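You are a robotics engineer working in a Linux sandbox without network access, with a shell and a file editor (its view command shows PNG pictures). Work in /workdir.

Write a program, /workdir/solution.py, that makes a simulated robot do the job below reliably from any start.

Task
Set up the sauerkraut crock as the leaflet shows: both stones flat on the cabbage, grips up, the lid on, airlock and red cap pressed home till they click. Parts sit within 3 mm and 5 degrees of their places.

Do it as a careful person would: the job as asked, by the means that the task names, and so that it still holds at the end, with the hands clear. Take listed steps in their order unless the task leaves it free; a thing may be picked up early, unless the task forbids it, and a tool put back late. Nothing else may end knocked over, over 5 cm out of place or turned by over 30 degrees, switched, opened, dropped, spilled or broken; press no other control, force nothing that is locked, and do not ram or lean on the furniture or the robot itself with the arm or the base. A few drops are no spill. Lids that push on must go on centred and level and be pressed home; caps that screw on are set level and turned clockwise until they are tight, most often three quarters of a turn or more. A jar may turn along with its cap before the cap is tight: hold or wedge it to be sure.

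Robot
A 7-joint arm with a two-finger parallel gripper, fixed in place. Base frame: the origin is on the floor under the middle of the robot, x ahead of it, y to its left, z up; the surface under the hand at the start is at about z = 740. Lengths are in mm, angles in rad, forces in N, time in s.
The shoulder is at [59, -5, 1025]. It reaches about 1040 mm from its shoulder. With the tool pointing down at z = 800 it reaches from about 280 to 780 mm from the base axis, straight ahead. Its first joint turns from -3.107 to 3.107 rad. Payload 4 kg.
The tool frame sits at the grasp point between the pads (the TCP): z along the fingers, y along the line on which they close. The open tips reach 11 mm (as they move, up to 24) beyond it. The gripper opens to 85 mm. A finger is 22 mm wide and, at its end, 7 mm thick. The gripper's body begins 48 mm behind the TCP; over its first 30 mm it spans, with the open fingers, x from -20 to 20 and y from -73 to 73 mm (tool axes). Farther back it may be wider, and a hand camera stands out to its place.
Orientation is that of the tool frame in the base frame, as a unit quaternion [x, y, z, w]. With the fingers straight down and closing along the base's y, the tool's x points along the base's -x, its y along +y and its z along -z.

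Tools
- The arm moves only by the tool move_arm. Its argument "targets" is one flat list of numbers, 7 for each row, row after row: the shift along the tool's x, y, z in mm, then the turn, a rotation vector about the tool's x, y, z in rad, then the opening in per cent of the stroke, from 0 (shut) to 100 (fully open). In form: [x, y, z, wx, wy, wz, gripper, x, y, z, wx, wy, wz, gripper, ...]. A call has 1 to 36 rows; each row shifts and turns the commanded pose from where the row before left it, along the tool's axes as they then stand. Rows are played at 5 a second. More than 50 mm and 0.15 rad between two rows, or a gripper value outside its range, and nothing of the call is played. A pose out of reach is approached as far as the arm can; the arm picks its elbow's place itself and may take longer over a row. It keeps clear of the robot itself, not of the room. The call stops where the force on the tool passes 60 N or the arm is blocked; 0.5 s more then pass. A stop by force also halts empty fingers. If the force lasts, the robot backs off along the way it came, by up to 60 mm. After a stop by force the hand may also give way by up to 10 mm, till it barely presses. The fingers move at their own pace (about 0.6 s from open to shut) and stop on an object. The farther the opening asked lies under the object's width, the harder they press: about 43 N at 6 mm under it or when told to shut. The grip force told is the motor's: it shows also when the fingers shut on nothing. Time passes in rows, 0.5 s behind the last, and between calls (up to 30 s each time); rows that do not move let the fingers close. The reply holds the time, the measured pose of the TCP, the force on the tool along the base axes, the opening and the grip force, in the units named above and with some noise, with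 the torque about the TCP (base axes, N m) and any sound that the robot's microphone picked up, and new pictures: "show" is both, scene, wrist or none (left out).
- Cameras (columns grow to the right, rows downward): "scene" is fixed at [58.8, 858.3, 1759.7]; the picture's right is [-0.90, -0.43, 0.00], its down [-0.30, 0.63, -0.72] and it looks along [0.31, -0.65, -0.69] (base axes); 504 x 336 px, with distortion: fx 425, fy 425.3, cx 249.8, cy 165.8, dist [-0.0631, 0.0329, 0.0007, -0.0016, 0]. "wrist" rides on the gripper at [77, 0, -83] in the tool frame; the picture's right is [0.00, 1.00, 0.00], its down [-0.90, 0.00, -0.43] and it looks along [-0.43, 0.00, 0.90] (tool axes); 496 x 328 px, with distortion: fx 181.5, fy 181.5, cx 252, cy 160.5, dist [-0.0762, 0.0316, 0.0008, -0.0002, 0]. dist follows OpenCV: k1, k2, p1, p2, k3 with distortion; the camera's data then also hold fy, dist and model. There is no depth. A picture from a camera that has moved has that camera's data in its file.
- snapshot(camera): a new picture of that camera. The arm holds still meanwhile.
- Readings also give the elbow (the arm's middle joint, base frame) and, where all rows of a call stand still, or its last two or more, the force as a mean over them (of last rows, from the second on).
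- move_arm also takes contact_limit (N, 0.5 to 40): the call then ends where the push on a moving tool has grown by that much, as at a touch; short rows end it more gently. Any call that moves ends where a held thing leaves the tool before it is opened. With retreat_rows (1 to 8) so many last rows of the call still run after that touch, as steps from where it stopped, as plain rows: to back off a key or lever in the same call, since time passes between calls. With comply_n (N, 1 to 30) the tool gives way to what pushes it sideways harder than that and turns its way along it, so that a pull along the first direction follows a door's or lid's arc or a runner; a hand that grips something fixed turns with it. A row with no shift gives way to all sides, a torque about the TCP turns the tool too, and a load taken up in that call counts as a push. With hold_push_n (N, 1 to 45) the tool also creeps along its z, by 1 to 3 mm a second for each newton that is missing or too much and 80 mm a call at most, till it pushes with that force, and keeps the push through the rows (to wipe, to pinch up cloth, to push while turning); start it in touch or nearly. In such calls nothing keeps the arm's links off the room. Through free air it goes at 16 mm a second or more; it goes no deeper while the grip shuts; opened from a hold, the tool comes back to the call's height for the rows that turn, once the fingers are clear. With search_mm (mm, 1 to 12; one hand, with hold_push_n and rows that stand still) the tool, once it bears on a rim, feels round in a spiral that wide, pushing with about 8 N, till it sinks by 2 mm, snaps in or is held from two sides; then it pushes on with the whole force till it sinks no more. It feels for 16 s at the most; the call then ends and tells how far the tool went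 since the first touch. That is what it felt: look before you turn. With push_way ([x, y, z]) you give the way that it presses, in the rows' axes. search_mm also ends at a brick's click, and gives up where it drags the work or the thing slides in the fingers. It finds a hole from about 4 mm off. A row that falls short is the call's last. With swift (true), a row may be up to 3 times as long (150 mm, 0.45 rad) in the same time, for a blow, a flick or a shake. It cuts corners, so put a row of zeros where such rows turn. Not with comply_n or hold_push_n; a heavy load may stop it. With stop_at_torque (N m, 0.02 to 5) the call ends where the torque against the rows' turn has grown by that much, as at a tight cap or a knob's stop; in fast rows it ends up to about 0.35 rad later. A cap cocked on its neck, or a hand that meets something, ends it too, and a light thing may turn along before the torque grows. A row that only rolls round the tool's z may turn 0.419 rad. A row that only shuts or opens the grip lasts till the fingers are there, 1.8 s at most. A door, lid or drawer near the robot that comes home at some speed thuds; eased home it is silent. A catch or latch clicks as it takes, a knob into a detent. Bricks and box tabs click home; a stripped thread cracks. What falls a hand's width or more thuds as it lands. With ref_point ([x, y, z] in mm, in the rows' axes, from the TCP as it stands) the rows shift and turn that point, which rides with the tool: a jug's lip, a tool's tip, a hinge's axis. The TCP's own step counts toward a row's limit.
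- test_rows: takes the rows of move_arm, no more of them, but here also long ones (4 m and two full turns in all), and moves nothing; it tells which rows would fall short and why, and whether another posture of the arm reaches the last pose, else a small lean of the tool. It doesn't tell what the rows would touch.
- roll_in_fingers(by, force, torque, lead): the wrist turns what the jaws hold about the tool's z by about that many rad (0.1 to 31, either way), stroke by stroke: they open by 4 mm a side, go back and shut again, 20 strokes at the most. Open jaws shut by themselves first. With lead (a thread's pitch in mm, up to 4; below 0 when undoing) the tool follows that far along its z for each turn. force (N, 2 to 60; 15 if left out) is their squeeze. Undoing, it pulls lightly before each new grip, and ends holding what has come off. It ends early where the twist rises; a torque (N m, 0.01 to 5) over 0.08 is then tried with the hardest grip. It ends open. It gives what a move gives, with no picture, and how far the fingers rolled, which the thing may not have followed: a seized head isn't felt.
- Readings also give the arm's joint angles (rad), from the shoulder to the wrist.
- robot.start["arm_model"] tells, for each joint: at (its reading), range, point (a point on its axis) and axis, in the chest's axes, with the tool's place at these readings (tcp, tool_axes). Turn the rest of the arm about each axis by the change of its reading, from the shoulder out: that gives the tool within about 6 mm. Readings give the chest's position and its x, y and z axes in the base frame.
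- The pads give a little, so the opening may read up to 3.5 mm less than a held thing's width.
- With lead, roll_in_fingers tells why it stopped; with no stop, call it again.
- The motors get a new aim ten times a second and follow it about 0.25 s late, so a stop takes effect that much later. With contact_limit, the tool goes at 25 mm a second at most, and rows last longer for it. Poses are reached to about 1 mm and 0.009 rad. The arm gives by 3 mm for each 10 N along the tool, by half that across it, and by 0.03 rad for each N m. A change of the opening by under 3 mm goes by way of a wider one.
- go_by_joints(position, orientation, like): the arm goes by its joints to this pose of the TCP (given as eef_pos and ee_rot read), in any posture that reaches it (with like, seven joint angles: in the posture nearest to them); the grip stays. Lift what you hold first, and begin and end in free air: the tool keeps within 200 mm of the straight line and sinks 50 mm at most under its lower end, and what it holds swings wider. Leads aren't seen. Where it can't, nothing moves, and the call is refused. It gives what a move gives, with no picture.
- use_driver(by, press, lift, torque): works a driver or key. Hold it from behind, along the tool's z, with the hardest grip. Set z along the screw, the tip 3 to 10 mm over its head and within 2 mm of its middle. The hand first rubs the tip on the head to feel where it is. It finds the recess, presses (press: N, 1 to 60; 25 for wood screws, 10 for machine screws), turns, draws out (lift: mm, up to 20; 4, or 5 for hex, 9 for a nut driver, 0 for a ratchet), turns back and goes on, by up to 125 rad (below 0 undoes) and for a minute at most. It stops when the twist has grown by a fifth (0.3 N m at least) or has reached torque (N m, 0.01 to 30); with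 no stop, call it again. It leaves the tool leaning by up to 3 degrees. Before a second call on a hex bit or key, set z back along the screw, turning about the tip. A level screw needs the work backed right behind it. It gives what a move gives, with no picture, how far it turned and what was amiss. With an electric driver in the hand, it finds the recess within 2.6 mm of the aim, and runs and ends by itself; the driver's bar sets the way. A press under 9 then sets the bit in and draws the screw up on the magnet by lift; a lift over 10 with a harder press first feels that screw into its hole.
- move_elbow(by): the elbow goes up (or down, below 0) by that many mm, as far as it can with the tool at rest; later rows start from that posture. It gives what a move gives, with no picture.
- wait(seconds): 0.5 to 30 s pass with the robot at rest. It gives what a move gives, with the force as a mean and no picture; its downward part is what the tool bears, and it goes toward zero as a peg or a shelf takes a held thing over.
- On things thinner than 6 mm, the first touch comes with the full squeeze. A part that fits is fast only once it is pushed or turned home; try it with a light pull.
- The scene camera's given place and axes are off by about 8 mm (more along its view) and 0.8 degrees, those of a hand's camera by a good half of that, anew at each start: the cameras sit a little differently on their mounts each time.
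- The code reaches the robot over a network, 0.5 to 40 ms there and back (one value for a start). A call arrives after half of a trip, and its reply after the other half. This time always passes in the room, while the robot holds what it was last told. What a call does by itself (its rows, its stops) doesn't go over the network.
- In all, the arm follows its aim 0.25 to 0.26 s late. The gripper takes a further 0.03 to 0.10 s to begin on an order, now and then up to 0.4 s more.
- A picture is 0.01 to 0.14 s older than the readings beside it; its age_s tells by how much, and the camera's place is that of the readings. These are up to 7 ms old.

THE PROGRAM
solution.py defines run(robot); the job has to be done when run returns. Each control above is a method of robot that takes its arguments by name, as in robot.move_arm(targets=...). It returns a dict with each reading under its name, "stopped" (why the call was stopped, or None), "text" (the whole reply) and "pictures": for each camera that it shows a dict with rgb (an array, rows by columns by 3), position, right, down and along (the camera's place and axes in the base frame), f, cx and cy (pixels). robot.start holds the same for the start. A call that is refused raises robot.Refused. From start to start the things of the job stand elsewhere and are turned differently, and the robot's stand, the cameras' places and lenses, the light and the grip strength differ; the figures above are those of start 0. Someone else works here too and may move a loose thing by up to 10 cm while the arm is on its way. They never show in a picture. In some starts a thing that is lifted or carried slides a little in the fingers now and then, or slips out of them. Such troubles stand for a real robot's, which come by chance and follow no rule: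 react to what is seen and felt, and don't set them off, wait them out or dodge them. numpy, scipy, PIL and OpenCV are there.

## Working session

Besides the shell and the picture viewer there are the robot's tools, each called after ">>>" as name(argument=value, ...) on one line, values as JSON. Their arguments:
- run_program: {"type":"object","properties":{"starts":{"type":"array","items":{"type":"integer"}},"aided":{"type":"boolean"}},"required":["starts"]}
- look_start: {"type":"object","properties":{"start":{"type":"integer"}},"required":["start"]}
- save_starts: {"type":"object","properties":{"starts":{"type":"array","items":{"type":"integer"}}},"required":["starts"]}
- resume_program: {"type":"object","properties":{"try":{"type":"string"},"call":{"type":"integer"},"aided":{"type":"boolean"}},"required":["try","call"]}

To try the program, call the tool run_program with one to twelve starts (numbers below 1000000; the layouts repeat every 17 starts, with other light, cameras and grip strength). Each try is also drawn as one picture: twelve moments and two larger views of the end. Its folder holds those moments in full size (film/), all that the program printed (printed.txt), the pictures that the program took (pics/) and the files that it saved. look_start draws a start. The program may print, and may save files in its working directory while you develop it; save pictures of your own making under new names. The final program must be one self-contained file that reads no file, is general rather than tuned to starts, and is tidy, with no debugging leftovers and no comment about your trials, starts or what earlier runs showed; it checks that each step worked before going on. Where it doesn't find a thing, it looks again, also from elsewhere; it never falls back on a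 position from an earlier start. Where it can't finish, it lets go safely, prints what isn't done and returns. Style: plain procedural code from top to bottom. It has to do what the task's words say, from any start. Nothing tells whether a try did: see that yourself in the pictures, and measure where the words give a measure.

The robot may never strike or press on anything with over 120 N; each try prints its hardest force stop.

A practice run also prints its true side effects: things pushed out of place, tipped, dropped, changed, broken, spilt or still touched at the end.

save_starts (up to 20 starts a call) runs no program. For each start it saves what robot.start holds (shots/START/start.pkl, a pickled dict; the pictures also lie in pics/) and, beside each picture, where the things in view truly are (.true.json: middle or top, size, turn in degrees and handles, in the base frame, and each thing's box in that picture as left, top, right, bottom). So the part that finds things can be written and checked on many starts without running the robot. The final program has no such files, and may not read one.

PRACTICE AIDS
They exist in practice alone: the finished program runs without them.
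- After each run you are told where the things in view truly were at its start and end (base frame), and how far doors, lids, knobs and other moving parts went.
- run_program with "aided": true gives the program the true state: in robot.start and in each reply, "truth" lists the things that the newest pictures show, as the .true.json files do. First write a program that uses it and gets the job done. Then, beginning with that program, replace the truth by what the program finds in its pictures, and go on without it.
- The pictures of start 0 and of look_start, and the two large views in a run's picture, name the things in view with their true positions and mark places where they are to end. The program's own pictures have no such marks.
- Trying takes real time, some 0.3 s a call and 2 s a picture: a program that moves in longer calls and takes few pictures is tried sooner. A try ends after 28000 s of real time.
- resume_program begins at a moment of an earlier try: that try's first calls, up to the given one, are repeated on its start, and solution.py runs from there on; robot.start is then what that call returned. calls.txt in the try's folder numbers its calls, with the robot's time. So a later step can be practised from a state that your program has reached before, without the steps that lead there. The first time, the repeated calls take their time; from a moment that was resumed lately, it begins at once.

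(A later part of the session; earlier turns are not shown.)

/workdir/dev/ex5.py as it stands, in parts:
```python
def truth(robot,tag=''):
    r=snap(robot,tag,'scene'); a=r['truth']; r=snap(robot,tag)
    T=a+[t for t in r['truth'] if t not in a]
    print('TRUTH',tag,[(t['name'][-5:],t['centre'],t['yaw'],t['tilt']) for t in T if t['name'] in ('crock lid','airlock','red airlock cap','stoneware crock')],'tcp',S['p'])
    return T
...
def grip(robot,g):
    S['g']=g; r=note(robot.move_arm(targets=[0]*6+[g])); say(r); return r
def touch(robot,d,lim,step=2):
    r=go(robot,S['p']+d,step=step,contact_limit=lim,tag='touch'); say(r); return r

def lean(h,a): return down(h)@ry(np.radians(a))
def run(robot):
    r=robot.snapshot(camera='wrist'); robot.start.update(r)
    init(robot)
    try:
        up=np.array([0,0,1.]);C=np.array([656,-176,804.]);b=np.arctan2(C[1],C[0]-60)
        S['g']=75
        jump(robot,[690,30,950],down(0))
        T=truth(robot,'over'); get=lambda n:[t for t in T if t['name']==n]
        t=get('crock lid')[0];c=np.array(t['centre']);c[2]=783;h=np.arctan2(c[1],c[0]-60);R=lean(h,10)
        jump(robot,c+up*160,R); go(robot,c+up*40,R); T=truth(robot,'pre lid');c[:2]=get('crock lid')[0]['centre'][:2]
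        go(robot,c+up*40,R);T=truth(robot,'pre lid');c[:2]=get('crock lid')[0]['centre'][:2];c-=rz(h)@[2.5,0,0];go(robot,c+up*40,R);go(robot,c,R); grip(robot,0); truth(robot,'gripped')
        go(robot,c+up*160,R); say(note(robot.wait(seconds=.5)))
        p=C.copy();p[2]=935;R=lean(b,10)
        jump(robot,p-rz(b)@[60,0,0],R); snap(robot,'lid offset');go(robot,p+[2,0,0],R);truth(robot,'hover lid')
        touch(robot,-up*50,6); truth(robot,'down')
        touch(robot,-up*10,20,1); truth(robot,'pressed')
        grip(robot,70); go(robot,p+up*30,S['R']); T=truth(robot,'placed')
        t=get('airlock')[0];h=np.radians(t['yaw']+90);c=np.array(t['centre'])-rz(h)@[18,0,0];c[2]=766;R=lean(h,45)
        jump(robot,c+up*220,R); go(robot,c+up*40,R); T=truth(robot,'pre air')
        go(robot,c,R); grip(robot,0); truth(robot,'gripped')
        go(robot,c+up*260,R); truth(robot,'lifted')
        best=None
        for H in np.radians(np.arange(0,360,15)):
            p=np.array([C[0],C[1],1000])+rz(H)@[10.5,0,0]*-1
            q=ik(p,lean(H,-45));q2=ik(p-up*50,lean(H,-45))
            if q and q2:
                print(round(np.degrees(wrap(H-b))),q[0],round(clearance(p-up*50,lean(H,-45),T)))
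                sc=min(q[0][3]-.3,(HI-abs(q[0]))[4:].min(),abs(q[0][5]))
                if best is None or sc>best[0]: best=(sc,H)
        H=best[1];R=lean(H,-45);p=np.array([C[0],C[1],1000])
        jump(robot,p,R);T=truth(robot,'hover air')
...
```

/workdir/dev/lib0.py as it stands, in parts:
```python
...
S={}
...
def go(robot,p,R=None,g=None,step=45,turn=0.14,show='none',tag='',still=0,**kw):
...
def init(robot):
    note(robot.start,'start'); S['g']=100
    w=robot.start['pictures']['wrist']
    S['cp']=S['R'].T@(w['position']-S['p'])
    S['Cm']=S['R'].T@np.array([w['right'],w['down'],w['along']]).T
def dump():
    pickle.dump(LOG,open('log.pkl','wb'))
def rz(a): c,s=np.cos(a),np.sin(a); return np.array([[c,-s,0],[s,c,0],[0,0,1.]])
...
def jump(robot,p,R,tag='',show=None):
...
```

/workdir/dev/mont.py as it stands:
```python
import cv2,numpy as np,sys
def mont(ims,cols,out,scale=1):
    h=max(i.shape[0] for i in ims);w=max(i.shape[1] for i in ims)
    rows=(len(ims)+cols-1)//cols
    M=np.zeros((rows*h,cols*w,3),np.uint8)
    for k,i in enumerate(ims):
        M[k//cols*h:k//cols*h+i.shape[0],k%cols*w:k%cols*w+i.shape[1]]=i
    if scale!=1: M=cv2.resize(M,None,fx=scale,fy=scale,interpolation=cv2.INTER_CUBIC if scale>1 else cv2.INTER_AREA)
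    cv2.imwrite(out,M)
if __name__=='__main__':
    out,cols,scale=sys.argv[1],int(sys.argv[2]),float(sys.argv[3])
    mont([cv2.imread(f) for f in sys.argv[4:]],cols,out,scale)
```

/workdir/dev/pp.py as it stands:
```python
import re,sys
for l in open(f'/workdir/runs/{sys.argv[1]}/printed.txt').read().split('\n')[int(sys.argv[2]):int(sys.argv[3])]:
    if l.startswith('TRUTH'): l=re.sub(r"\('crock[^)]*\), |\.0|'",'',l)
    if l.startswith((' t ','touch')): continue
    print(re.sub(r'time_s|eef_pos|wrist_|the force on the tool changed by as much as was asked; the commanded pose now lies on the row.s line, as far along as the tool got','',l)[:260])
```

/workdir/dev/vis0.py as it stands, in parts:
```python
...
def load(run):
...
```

View /workdir/viz/a.png

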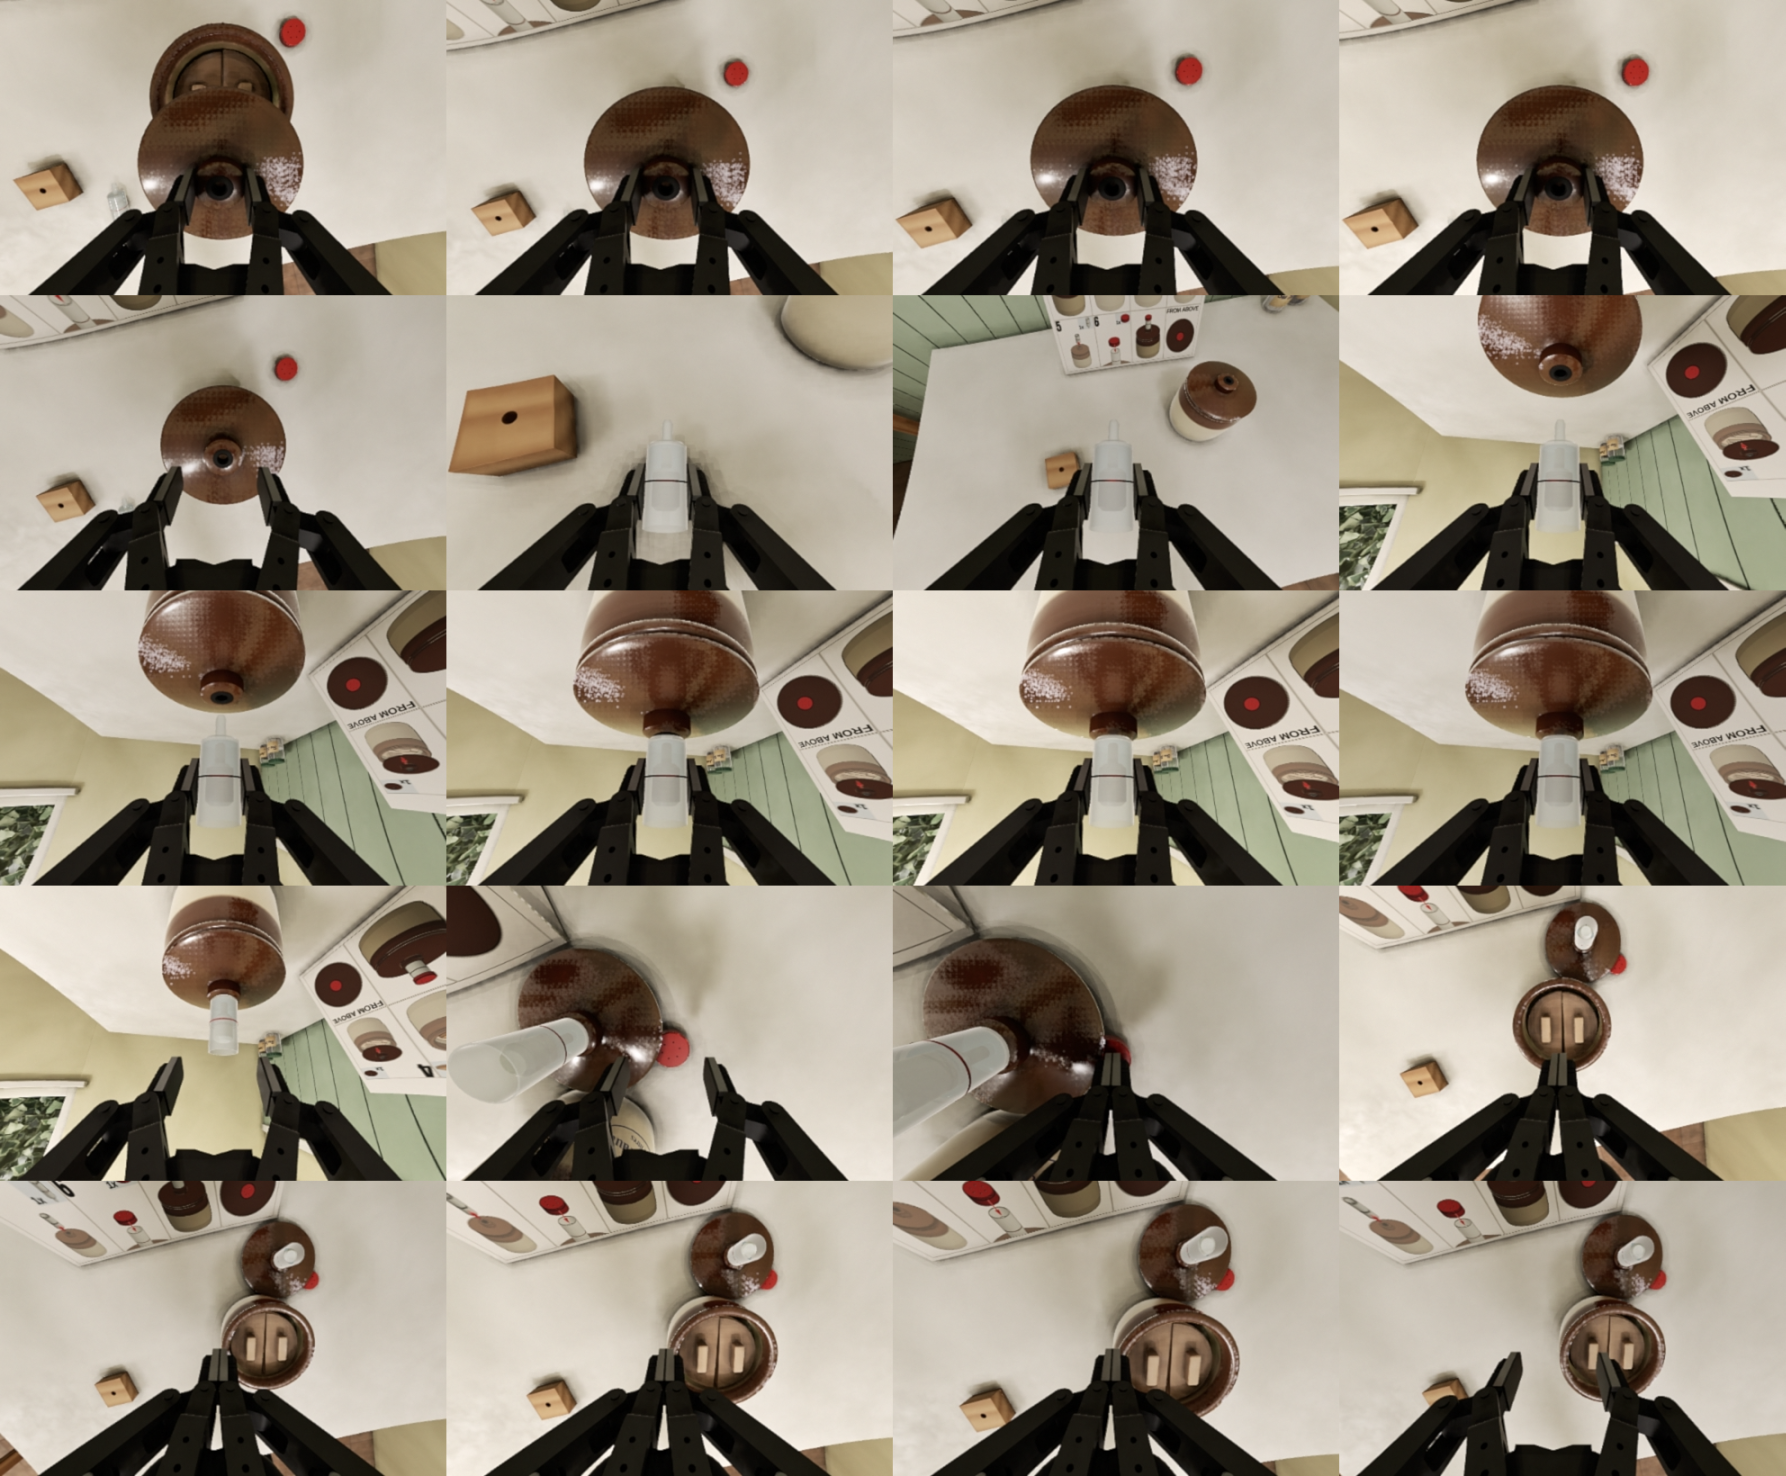

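```bash
cd /workdir; grep -n -E "11[6-9]\.[0-9] s|12[0-4]\.[0-9] s" runs/009_start3/calls.txt; python3 - <<'E'
s=open('/workdir/dev/ex5.py').read()
s=s[:s.index('def run')]+'''
def run(robot):
    r=robot.snapshot(camera='wrist'); robot.start.update(r)
    init(robot)
    try:
        up=np.array([0,0,1.]);C=np.array([656,-176,804.]);b=np.arctan2(C[1],C[0]-60)
        S['g']=75;get=lambda n:[t for t in T if t['name']==n]
        go(robot,S['p']+[-60,0,90])
        c=np.array([730,-312,746.]);h=np.arctan2(c[1],c[0]-60);R=lean(h,10);c[2]=765;c-=rz(h)@[3,0,0]
        jump(robot,c+up*300-rz(h)@[60,0,0],lean(h,25));go(robot,c+up*150,lean(h,20));go(robot,c+up*40,R);T=truth(robot,'pre cap')
        go(robot,c,R); grip(robot,0); truth(robot,'gripped')
        go(robot,c+up*150,lean(h,20));go(robot,c+up*280-rz(h)@[60,0,0],lean(h,20));R=lean(b,10);p=np.array([C[0],C[1],1020])
        go(robot,p,R);T=truth(robot,'hover cap')
        p[:2]+=np.array(get('airlock')[0]['centre'][:2])-get('red airlock cap')[0]['centre'][:2];p[2]=995
        go(robot,p+rz(b)@[-45,0,0],R);T=truth(robot,'hover cap')
        go(robot,p+[2,0,0],R);T=truth(robot,'hover cap')
        for k in range(4):
            touch(robot,-up*(30 if k==0 else 12),(4,10,20,35)[k],1.5); truth(robot,'pushed')
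        touch(robot,up*4,6,1); truth(robot,'pulled')
        touch(robot,-up*10,10,1); truth(robot,'pushed')
        grip(robot,70); go(robot,S['p']+up*40,R);T=truth(robot,'released')
    finally: dump()
'''
open('/workdir/dev/ex6.py','w').write(s)
E
cat dev/lib0.py dev/ex6.py > solution.py
```

```text
105:105 116.7 s move_arm
106:106 116.7 s snapshot
107:107 116.8 s snapshot
108:108 118.2 s move_arm
109:109 119.2 s move_arm
110:110 119.2 s snapshot
111:111 119.3 s snapshot
112:112 123.7 s go_by_joints
```

>>> resume_program(try="runs/009_start3", call=109, aided=true)

```text
start 3: the program ran to its end; ended at 153 s after 44 calls; force stops 0; side effects: none; picture: runs/010_start3/film.png
truly, at the start (base frame, mm): stoneware crock middle [656.0, -176.0, 804.0], turned 5.0 degrees; weighting stone middle [488.0, -35.0, 758.0], turned 6.0 degrees; weighting stone middle [413.0, -288.0, 758.0], turned -158.0 degrees; crock lid middle [694.0, 41.0, 758.0], turned -104.0 degrees; airlock middle [532.0, 84.0, 756.0], turned -105.0 degrees; red airlock cap middle [730.0, -312.0, 746.0], turned 79.0 degrees; airlock holder middle [600.0, 195.0, 756.0], turned -90.0 degrees
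truly, at the end (base frame, mm): stoneware crock middle [657.0, -176.0, 804.0], turned 5.0 degrees; crock lid middle [658.0, -177.0, 879.0], turned -124.0 degrees; airlock middle [658.0, -177.0, 917.0], turned 16.0 degrees; red airlock cap middle [661.0, -177.0, 960.0], turned 88.0 degrees; leaflet middle [974.0, -67.0, 873.0], turned -94.0 degrees
: 144.8 eef_pos: [660.7, -177.1, 981.8] wrist_force: [-1.1, 0.0, 11.9] moment: [-0.03, 0.18, -0.01] opening: 36.9 grip_force: 32.9
TRUTH pushed [('crock', [657.0, -176.0, 804.0], 5.0, 0), ('k lid', [658.0, -177.0, 879.0], -124.0, 0), ('rlock', [658.0, -177.0, 917.0], 16.0, 0), ('k cap', [662.0, -178.0, 962.0], 88.0, 13), ('k cap', [662.0, -178.0, 961.0], 88.0, 13)] tcp [ 660.7 -177.1  981.8]
touch t 147.0 err [-1.  -0.3  8.3] [ 0.06 -0.37 -0.  ] F [-6.4, 1.2, 22.2] op 36.9 None
   | time_s: 147.0 eef_pos: [659.7, -177.4, 978.1] wrist_force: [-6.4, 1.2, 22.2] moment: [-0.01, 0.12, 0.03] opening: 36.9 grip_force: 32.9
TRUTH pushed [('crock', [657.0, -176.0, 804.0], 5.0, 0), ('k lid', [658.0, -177.0, 879.0], -124.0, 0), ('rlock', [658.0, -177.0, 917.0], 16.0, 0), ('k cap', [661.0, -178.0, 959.0], 87.0, 20)] tcp [ 659.7 -177.4  978.1]
touch t 148.4 err [ 0.1  0.  -3.9] [0.   0.01 0.02] F [-5.4, 0.4, 16.7] op 36.9 None
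   | time_s: 148.4 eef_pos: [659.8, -177.4, 978.2] wrist_force: [-5.4, 0.4, 16.7] moment: [0.01, 0.1, 0.0] opening: 36.9 grip_force: 32.8
TRUTH pulled [('crock', [657.0, -176.0, 804.0], 5.0, 0), ('k lid', [658.0, -177.0, 879.0], -124.0, 0), ('rlock', [658.0, -177.0, 917.0], 16.0, 0), ('k cap', [661.0, -178.0, 959.0], 87.0, 20)] tcp [ 659.8 -177.4  978.2]
touch t 150.8 err [ 0.1  0.1 10.5] [ 0.03  0.23 -0.  ] F [-1.0, -0.4, 2.9] op 36.9 stopped in row 9: the force on the tool changed by as much as was asked; the commanded pose now lies on the row's line, as far along as the tool got
   | time_s: 150.8 eef_pos: [659.9, -177.3, 978.7] wrist_force: [-1.0, -0.4, 2.9] moment: [-0.01, 0.03, 0.0] opening: 36.9 grip_force: 33.2 stopped in row 9: the force on the tool changed by as much as was asked; the commanded pose now lies on the row's line, as far along as the tool got
TRUTH pushed [('crock', [657.0, -176.0, 804.0], 5.0, 0), ('k lid', [658.0, -177.0, 879.0], -124.0, 0), ('rlock', [658.0, -177.0, 917.0], 16.0, 0), ('k cap', [661.0, -178.0, 959.0], 87.0, 21)] tcp [ 659.9 -177.3  978.7]
   | time_s: 151.8 eef_pos: [660.3, -176.2, 977.5] wrist_force: [0.5, 0.2, -0.3] mean force: [-0.23, -0.04, 0.79] moment: [-0.01, -0.02, -0.01] opening: 60.0 grip_force: 0.0
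 t 152.5 err [ 0.4 -1.9 -0.8] [0.05 0.02 0.07] F [-0.1, 1.0, -0.6] op 60.0 None
TRUTH released [('crock', [657.0, -176.0, 804.0], 5.0, 0), ('k lid', [658.0, -177.0, 879.0], -124.0, 0), ('rlock', [658.0, -177.0, 917.0], 16.0, 0), ('k cap', [661.0, -177.0, 960.0], 88.0, 19)] tcp [ 660.7 -178.1 1016.7]
```

```bash
cd /workdir; python3 dev/mont.py viz/a.png 3 1 $(ls runs/010_start3/pics/*wrist.png | tail -n 12 | awk 'NR<=6')
```

```text
(no output)
```

View /workdir/viz/a.png

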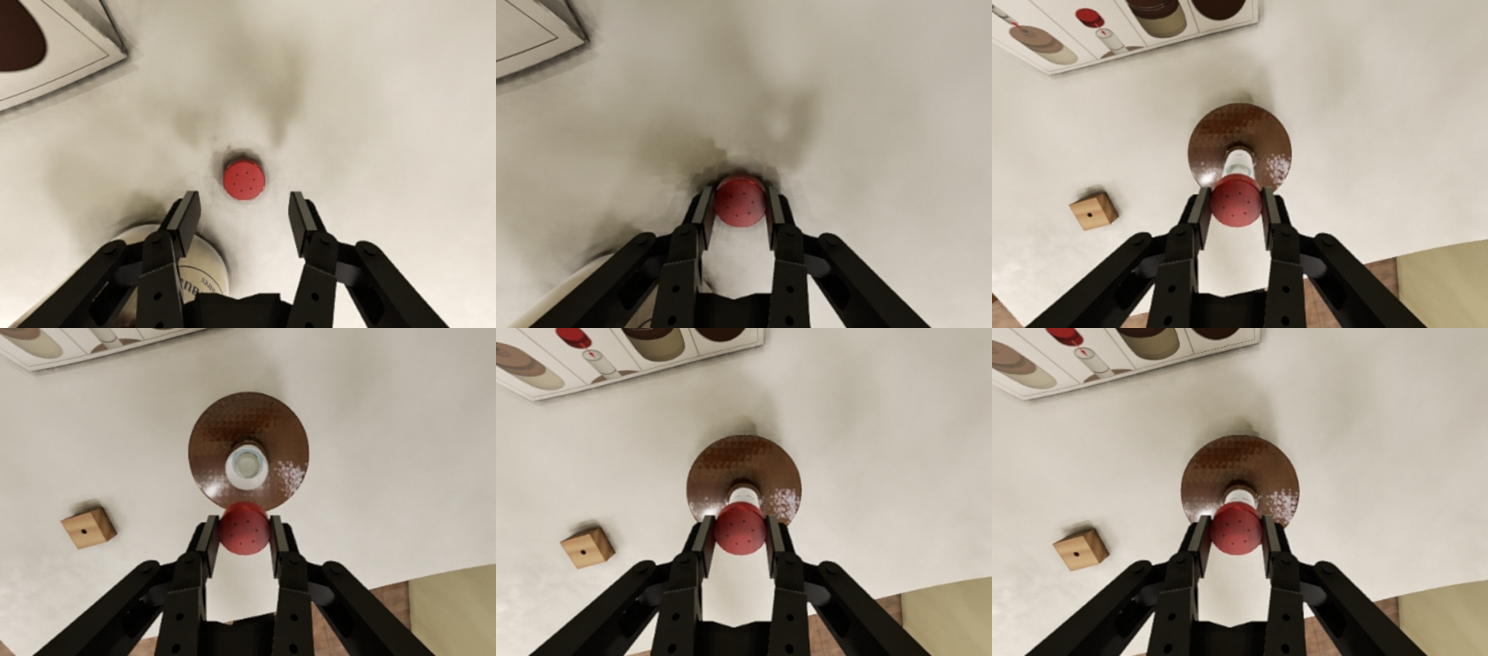

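```bash
cd /workdir; python3 dev/pp.py 010_start3 0 22 | sed 's/(k lid[^)]*), //' | cut -c1-200; cat runs/010_start3/calls.txt | sed -n '122,136p' | tr '\n' ';'
```

```text
jump  dt 4.7 err [ 0.21 -0.5  -0.2 ] [0.04 0.28 0.01] [ 0.01  0.    0.01 -0.01 -0.01  0.01  0.01] None
TRUTH pre cap [(rlock, [658, -177, 917], 16, 0), (k cap, [730, -312, 746], 79, 0)] tcp [ 726.6 -311.3  805.8]
   | : 131.3 : [727.1, -310.8, 767.4] force: [0.3, -1.1, -0.3] mean force: [0.01, 0.03, 0.19] moment: [-0.01, 0.01, 0.03] opening: 36.7 grip_force: 32.3
TRUTH gripped [(rlock, [658, -177, 917], 16, 0), (k cap, [729, -312, 747], 79, 0)] tcp [ 727.1 -310.8  767.4]
TRUTH hover cap [(rlock, [658, -177, 917], 16, 0), (k cap, [656, -177, 1000], 87, 0)] tcp [ 654.4 -176.1 1020.6]
TRUTH hover cap [(rlock, [658, -177, 917], 16, 0), (k cap, [618, -164, 973], 87, 0)] tcp [ 616.3 -163.3  994.5]
TRUTH hover cap [(rlock, [658, -177, 917], 16, 0), (k cap, [663, -177, 972], 87, 1)] tcp [ 661.  -176.3  993.6]
   | : 140.1 : [661.5, -176.2, 986.6] force: [-1.3, -0.4, 0.3] moment: [0.01, 0.04, 0.03] opening: 36.7 grip_force: 32.7 stopped in row 9: 
TRUTH pushed [(rlock, [658, -177, 917], 16, 0), (k cap, [663, -177, 966], 87, 1)] tcp [ 661.5 -176.2  986.6]
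   | : 142.6 : [661.6, -176.4, 985.2] force: [0.0, -1.0, 1.2] moment: [-0.01, -0.01, 0.02] opening: 36.9 grip_force: 33.1 stopped in row 8: 
TRUTH pushed [(rlock, [658, -177, 917], 16, 0), (k cap, [663, -177, 964], 88, 5), (k cap, [663, -177, 965], 88, 5)] tcp [ 661.6 -176.4  985.2]
122 134.2 s move_arm;123 135.5 s move_arm;124 135.5 s snapshot;125 135.5 s snapshot;126 136.6 s move_arm;127 136.7 s snapshot;128 136.7 s snapshot;129 137.7 s move_arm;130 137.7 s snapshot;131 137.7 s snapshot;132 140.1 s move_arm;133 140.1 s snapshot;134 140.2 s snapshot;135 142.6 s move_arm;136 142.6 s snapshot;
```

```bash
cd /workdir; python3 - <<'E'
s=open('/workdir/dev/ex5.py').read()
s=s[:s.index('def run')]+'''
def run(robot):
    r=robot.snapshot(camera='wrist'); robot.start.update(r)
    init(robot)
    try:
        up=np.array([0,0,1.]);C=np.array([656,-176,804.]);b=np.arctan2(C[1],C[0]-60)
        S['g']=0;get=lambda n:[t for t in T if t['name']==n];R=lean(b,10)
        p=np.array([656.2,-176.3,992])
        for d in ([3,0,0],[0,3,0],[-2.2,0,0],[0,-2,0],[1.3,0,0]):
            go(robot,p+d,R);go(robot,p+d,R)
            touch(robot,-up*10,3,1); truth(robot,'pushed')
            go(robot,p+d,R)
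        go(robot,p,R)
        for k in range(3):
            touch(robot,-up*(20 if k==0 else 12),(3,10,20,35)[k],1); truth(robot,'pushed')
        touch(robot,up*8,2.5,1); truth(robot,'pulled')
        touch(robot,-up*10,10,1); truth(robot,'pushed')
        grip(robot,70); go(robot,S['p']+up*40,R);T=truth(robot,'released')
    finally: dump()
'''
open('/workdir/dev/ex6.py','w').write(s)
E
cat dev/lib0.py dev/ex6.py > solution.py
```

```text
(no output)
```

>>> resume_program(try="runs/010_start3", call=128, aided=true)

```text
start 3: the program ran to its end; ended at 177 s after 51 calls; force stops 0; side effects: none; picture: runs/011_start3/film.png
truly, at the start (base frame, mm): stoneware crock middle [656.0, -176.0, 804.0], turned 5.0 degrees; weighting stone middle [488.0, -35.0, 758.0], turned 6.0 degrees; weighting stone middle [413.0, -288.0, 758.0], turned -158.0 degrees; crock lid middle [694.0, 41.0, 758.0], turned -104.0 degrees; airlock middle [532.0, 84.0, 756.0], turned -105.0 degrees; red airlock cap middle [730.0, -312.0, 746.0], turned 79.0 degrees; airlock holder middle [600.0, 195.0, 756.0], turned -90.0 degrees
truly, at the end (base frame, mm): stoneware crock middle [657.0, -176.0, 804.0], turned 5.0 degrees; crock lid middle [657.0, -177.0, 879.0], turned -124.0 degrees; airlock middle [657.0, -177.0, 917.0], turned 16.0 degrees; red airlock cap middle [657.0, -177.0, 956.0], turned 88.0 degrees; leaflet middle [974.0, -67.0, 873.0], turned -94.0 degrees
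rip_force: 32.7 heard: snap stopped in row 10: the force on the tool changed by as much as was asked; the commanded pose now lies on the row's line, as far along as the tool got
TRUTH pushed [('crock', [657.0, -176.0, 804.0], 5.0, 0), ('k lid', [657.0, -177.0, 879.0], -124.0, 0), ('rlock', [657.0, -177.0, 917.0], 16.0, 0), ('k cap', [657.0, -177.0, 956.0], 87.0, 0)] tcp [ 654.9 -175.9  976.7]
touch t 170.5 err [ 0.2  0.  12. ] [-0.09 -0.69 -0.12] F [-4.1, 2.0, 15.4] op 37.2 None
   | time_s: 170.5 eef_pos: [655.1, -175.9, 976.7] wrist_force: [-4.1, 2.0, 15.4] moment: [0.15, 0.11, -0.03] opening: 37.2 grip_force: 32.4
TRUTH pushed [('crock', [657.0, -176.0, 804.0], 5.0, 0), ('k lid', [657.0, -177.0, 879.0], -124.0, 0), ('rlock', [657.0, -177.0, 917.0], 16.0, 0), ('k cap', [657.0, -177.0, 956.0], 87.0, 0)] tcp [ 655.1 -175.9  976.7]
touch t 172.7 err [ 0.1 -0.1 -8.1] [-0.07  0.37  0.12] F [-1.8, 0.5, 4.5] op 37.2 None
   | time_s: 172.7 eef_pos: [655.2, -176.0, 976.6] wrist_force: [-1.8, 0.5, 4.5] moment: [-0.02, -0.01, 0.0] opening: 37.2 grip_force: 32.9
TRUTH pulled [('crock', [657.0, -176.0, 804.0], 5.0, 0), ('k lid', [657.0, -177.0, 879.0], -124.0, 0), ('rlock', [657.0, -177.0, 917.0], 16.0, 0), ('k cap', [657.0, -177.0, 956.0], 88.0, 0)] tcp [ 655.2 -176.   976.6]
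touch t 175.1 err [0.  0.  9.9] [ 0.11 -0.02  0.01] F [-0.1, -0.6, 0.2] op 37.2 stopped in row 9: the force on the tool changed by as much as was asked; the commanded pose now lies on the row's line, as far along as the tool got
   | time_s: 175.1 eef_pos: [655.2, -176.0, 976.5] wrist_force: [-0.1, -0.6, 0.2] moment: [-0.04, -0.13, 0.04] opening: 37.2 grip_force: 32.5 stopped in row 9: the force on the tool changed by as much as was asked; the commanded pose now lies on the row's line, as far along as the tool got
TRUTH pushed [('crock', [657.0, -176.0, 804.0], 5.0, 0), ('k lid', [657.0, -177.0, 879.0], -124.0, 0), ('rlock', [657.0, -177.0, 917.0], 16.0, 0), ('k cap', [657.0, -177.0, 956.0], 88.0, 0)] tcp [ 655.2 -176.   976.5]
   | time_s: 176.3 eef_pos: [655.4, -176.1, 976.6] wrist_force: [-0.1, 0.8, -1.1] mean force: [0.05, -0.06, -0.06] moment: [0.0, 0.02, 0.01] opening: 59.8 grip_force: 0.1
 t 177.1 err [-1.4  0.   0.1] [-0.07  0.04  0.17] F [-0.5, 0.2, -0.7] op 59.8 None
TRUTH released [('crock', [657.0, -176.0, 804.0], 5.0, 0), ('k lid', [657.0, -177.0, 879.0], -124.0, 0), ('rlock', [657.0, -177.0, 917.0], 16.0, 0), ('k cap', [657.0, -177.0, 956.0], 88.0, 0)] tcp [ 654.  -176.1 1016.7]
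```

```bash
cd /workdir; python3 dev/pp.py 011_start3 0 60 | sed 's/(k lid[^)]*), //; s/moment.*grip_force//' | cut -c1-150
```

```text
   | : 141.0 : [659.3, -176.5, 986.6] force: [-1.1, 0.0, 1.0] : 32.6 stopped in row 10: 
TRUTH pushed [(rlock, [658, -177, 917], 16, 0), (k cap, [661, -177, 966], 87, 0)] tcp [ 659.3 -176.5  986.6]
   | : 145.6 : [657.0, -173.6, 986.8] force: [-0.3, -0.7, 0.8] : 32.4 stopped in row 9: 
TRUTH pushed [(rlock, [658, -177, 917], 16, 0), (k cap, [659, -174, 966], 87, 0)] tcp [ 657.  -173.6  986.8]
   | : 150.5 : [653.9, -175.6, 985.0] force: [1.0, -0.2, 1.8] : 32.6 stopped in row 10: 
TRUTH pushed [(rlock, [657, -177, 917], 16, 0), (k cap, [656, -176, 964], 87, 0)] tcp [ 653.9 -175.6  985. ]
   | : 155.2 : [655.8, -178.2, 985.8] force: [-0.1, 0.3, -0.4] : 32.8 stopped in row 9: 
TRUTH pushed [(rlock, [657, -177, 917], 16, 0), (k cap, [658, -179, 965], 87, 0)] tcp [ 655.8 -178.2  985.8]
   | : 159.9 : [657.3, -176.9, 985.4] force: [-0.5, 0.8, 0.2] : 32.6 stopped in row 9: 
TRUTH pushed [(rlock, [657, -177, 917], 16, 0), (k cap, [659, -177, 964], 87, 1)] tcp [ 657.3 -176.9  985.4]
   | : 165.0 : [655.9, -176.1, 978.0] force: [0.5, 0.0, 0.3] : 32.6 stopped in row 15: 
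TRUTH pushed [(rlock, [658, -177, 917], 16, 0), (k cap, [658, -177, 957], 87, 0)] tcp [ 655.9 -176.1  978. ]
   | : 167.5 : [654.9, -175.9, 976.7] force: [-0.2, -0.7, -1.7] : 32.7 heard: snap stopped in row 10: 
TRUTH pushed [(rlock, [657, -177, 917], 16, 0), (k cap, [657, -177, 956], 87, 0)] tcp [ 654.9 -175.9  976.7]
   | : 170.5 : [655.1, -175.9, 976.7] force: [-4.1, 2.0, 15.4] : 32.4
TRUTH pushed [(rlock, [657, -177, 917], 16, 0), (k cap, [657, -177, 956], 87, 0)] tcp [ 655.1 -175.9  976.7]
   | : 172.7 : [655.2, -176.0, 976.6] force: [-1.8, 0.5, 4.5] : 32.9
TRUTH pulled [(rlock, [657, -177, 917], 16, 0), (k cap, [657, -177, 956], 88, 0)] tcp [ 655.2 -176.   976.6]
   | : 175.1 : [655.2, -176.0, 976.5] force: [-0.1, -0.6, 0.2] : 32.5 stopped in row 9: 
TRUTH pushed [(rlock, [657, -177, 917], 16, 0), (k cap, [657, -177, 956], 88, 0)] tcp [ 655.2 -176.   976.5]
   | : 176.3 : [655.4, -176.1, 976.6] force: [-0.1, 0.8, -1.1] mean force: [0.05, -0.06, -0.06] : 0.1
TRUTH released [(rlock, [657, -177, 917], 16, 0), (k cap, [657, -177, 956], 88, 0)] tcp [ 654.  -176.1 1016.7]
```

```bash
cd /workdir; python3 - <<'E'
import pickle,numpy as np,json
for s in range(17):
    d=pickle.load(open(f'shots/{s}/start.pkl','rb'));c=d['pictures']['scene']
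    a=c['position']+c['along']*(740-c['position'][2])/c['along'][2]
    B=lambda p:int(np.degrees(np.arctan2(p[1],p[0]-60)))
    T=json.load(open(f'shots/{s}/pics/000_scene.true.json'))['things']
    air=[t for t in T if t['name']=='airlock'][0]
    print(s,a[:2].round(),B(a),'hand',B(d['eef_pos']),[B(t['centre'])-B(a) for t in T],'stem rel',int((air['yaw']+90-B(air['centre'])+180)%360-180),int(np.hypot(air['centre'][0]-60,air['centre'][1])))
E
```

```text
0 [514. -94.] -11 hand -33 [-3, 26, 3, 18, 47, 4] stem rel -155 557
1 [ 669. -225.] -20 hand -51 [-3, 36, -16, 20, 22, -12] stem rel -148 374
2 [654.  35.] 3 hand 2 [-6, 15, -19, 13, 37, -12] stem rel 77 598
3 [554.  11.] 1 hand 9 [-17, -5, -40, 2, 9, -25, 18] stem rel -25 479
4 [590. -91.] -9 hand -18 [8, 36, -15, 34, 25, 5] stem rel 25 524
5 [ 550. -105.] -12 hand -1 [1, 40, -20, 18, 28, 4] stem rel -68 748
6 [664.  37.] 3 hand 41 [-16, -9, -30, 4, 20, -38, 12] stem rel -162 510
7 [ 607. -114.] -11 hand -32 [0, 5, -16, 26, 25, -13] stem rel -171 761
8 [473. 613.] 56 hand 12 [-11, -1, -35, 2, 9, -17] stem rel -119 701
9 [669. -85.] -7 hand 0 [-1, 15, -9, 31, 41, -15] stem rel -123 541
10 [673. 184.] 16 hand 43 [-10, 13, -32, 6, 33, -26, 26] stem rel -42 689
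11 [553. 394.] 38 hand 24 [-9, 17, -5, 17, 38, 3] stem rel 122 705
12 [403. 512.] 56 hand 53 [-15, 2, -33, 0, 14, -27, 18] stem rel 54 518
13 [130. 627.] 83 hand 92 [-5, 4, -25, 17, 6, -18] stem rel 2 540
14 [580. -69.] -7 hand -44 [-1, 19, -28, 22, 35, 12] stem rel 159 758
15 [537. 457.] 43 hand -13 [-10, 12, -27, 6, 19, -17] stem rel -34 520
16 [521. -22.] -2 hand -62 [-20, -15, -33, 6, 21, -10] stem rel 67 639
```

```bash
cd /workdir; ls; ls dev runs
```

```text
dev
pics
runs
shots
solution.py
start0
viz
dev:
ex1.py
ex2.py
ex3.py
ex4.py
ex5.py
ex6.py
lib0.py
m1.py
m2.py
m2_005_start7.npy
m2_006_start9.npy
m3.py
m4.py
m5.py
m_005_start7.npy
m_006_start9.npy
mont.py
pp.py
vis0.py

runs:
002_start1
003_start4
004_start1
005_start7
006_start9
007_start3
008_start3
009_start3
010_start3
011_start3
```

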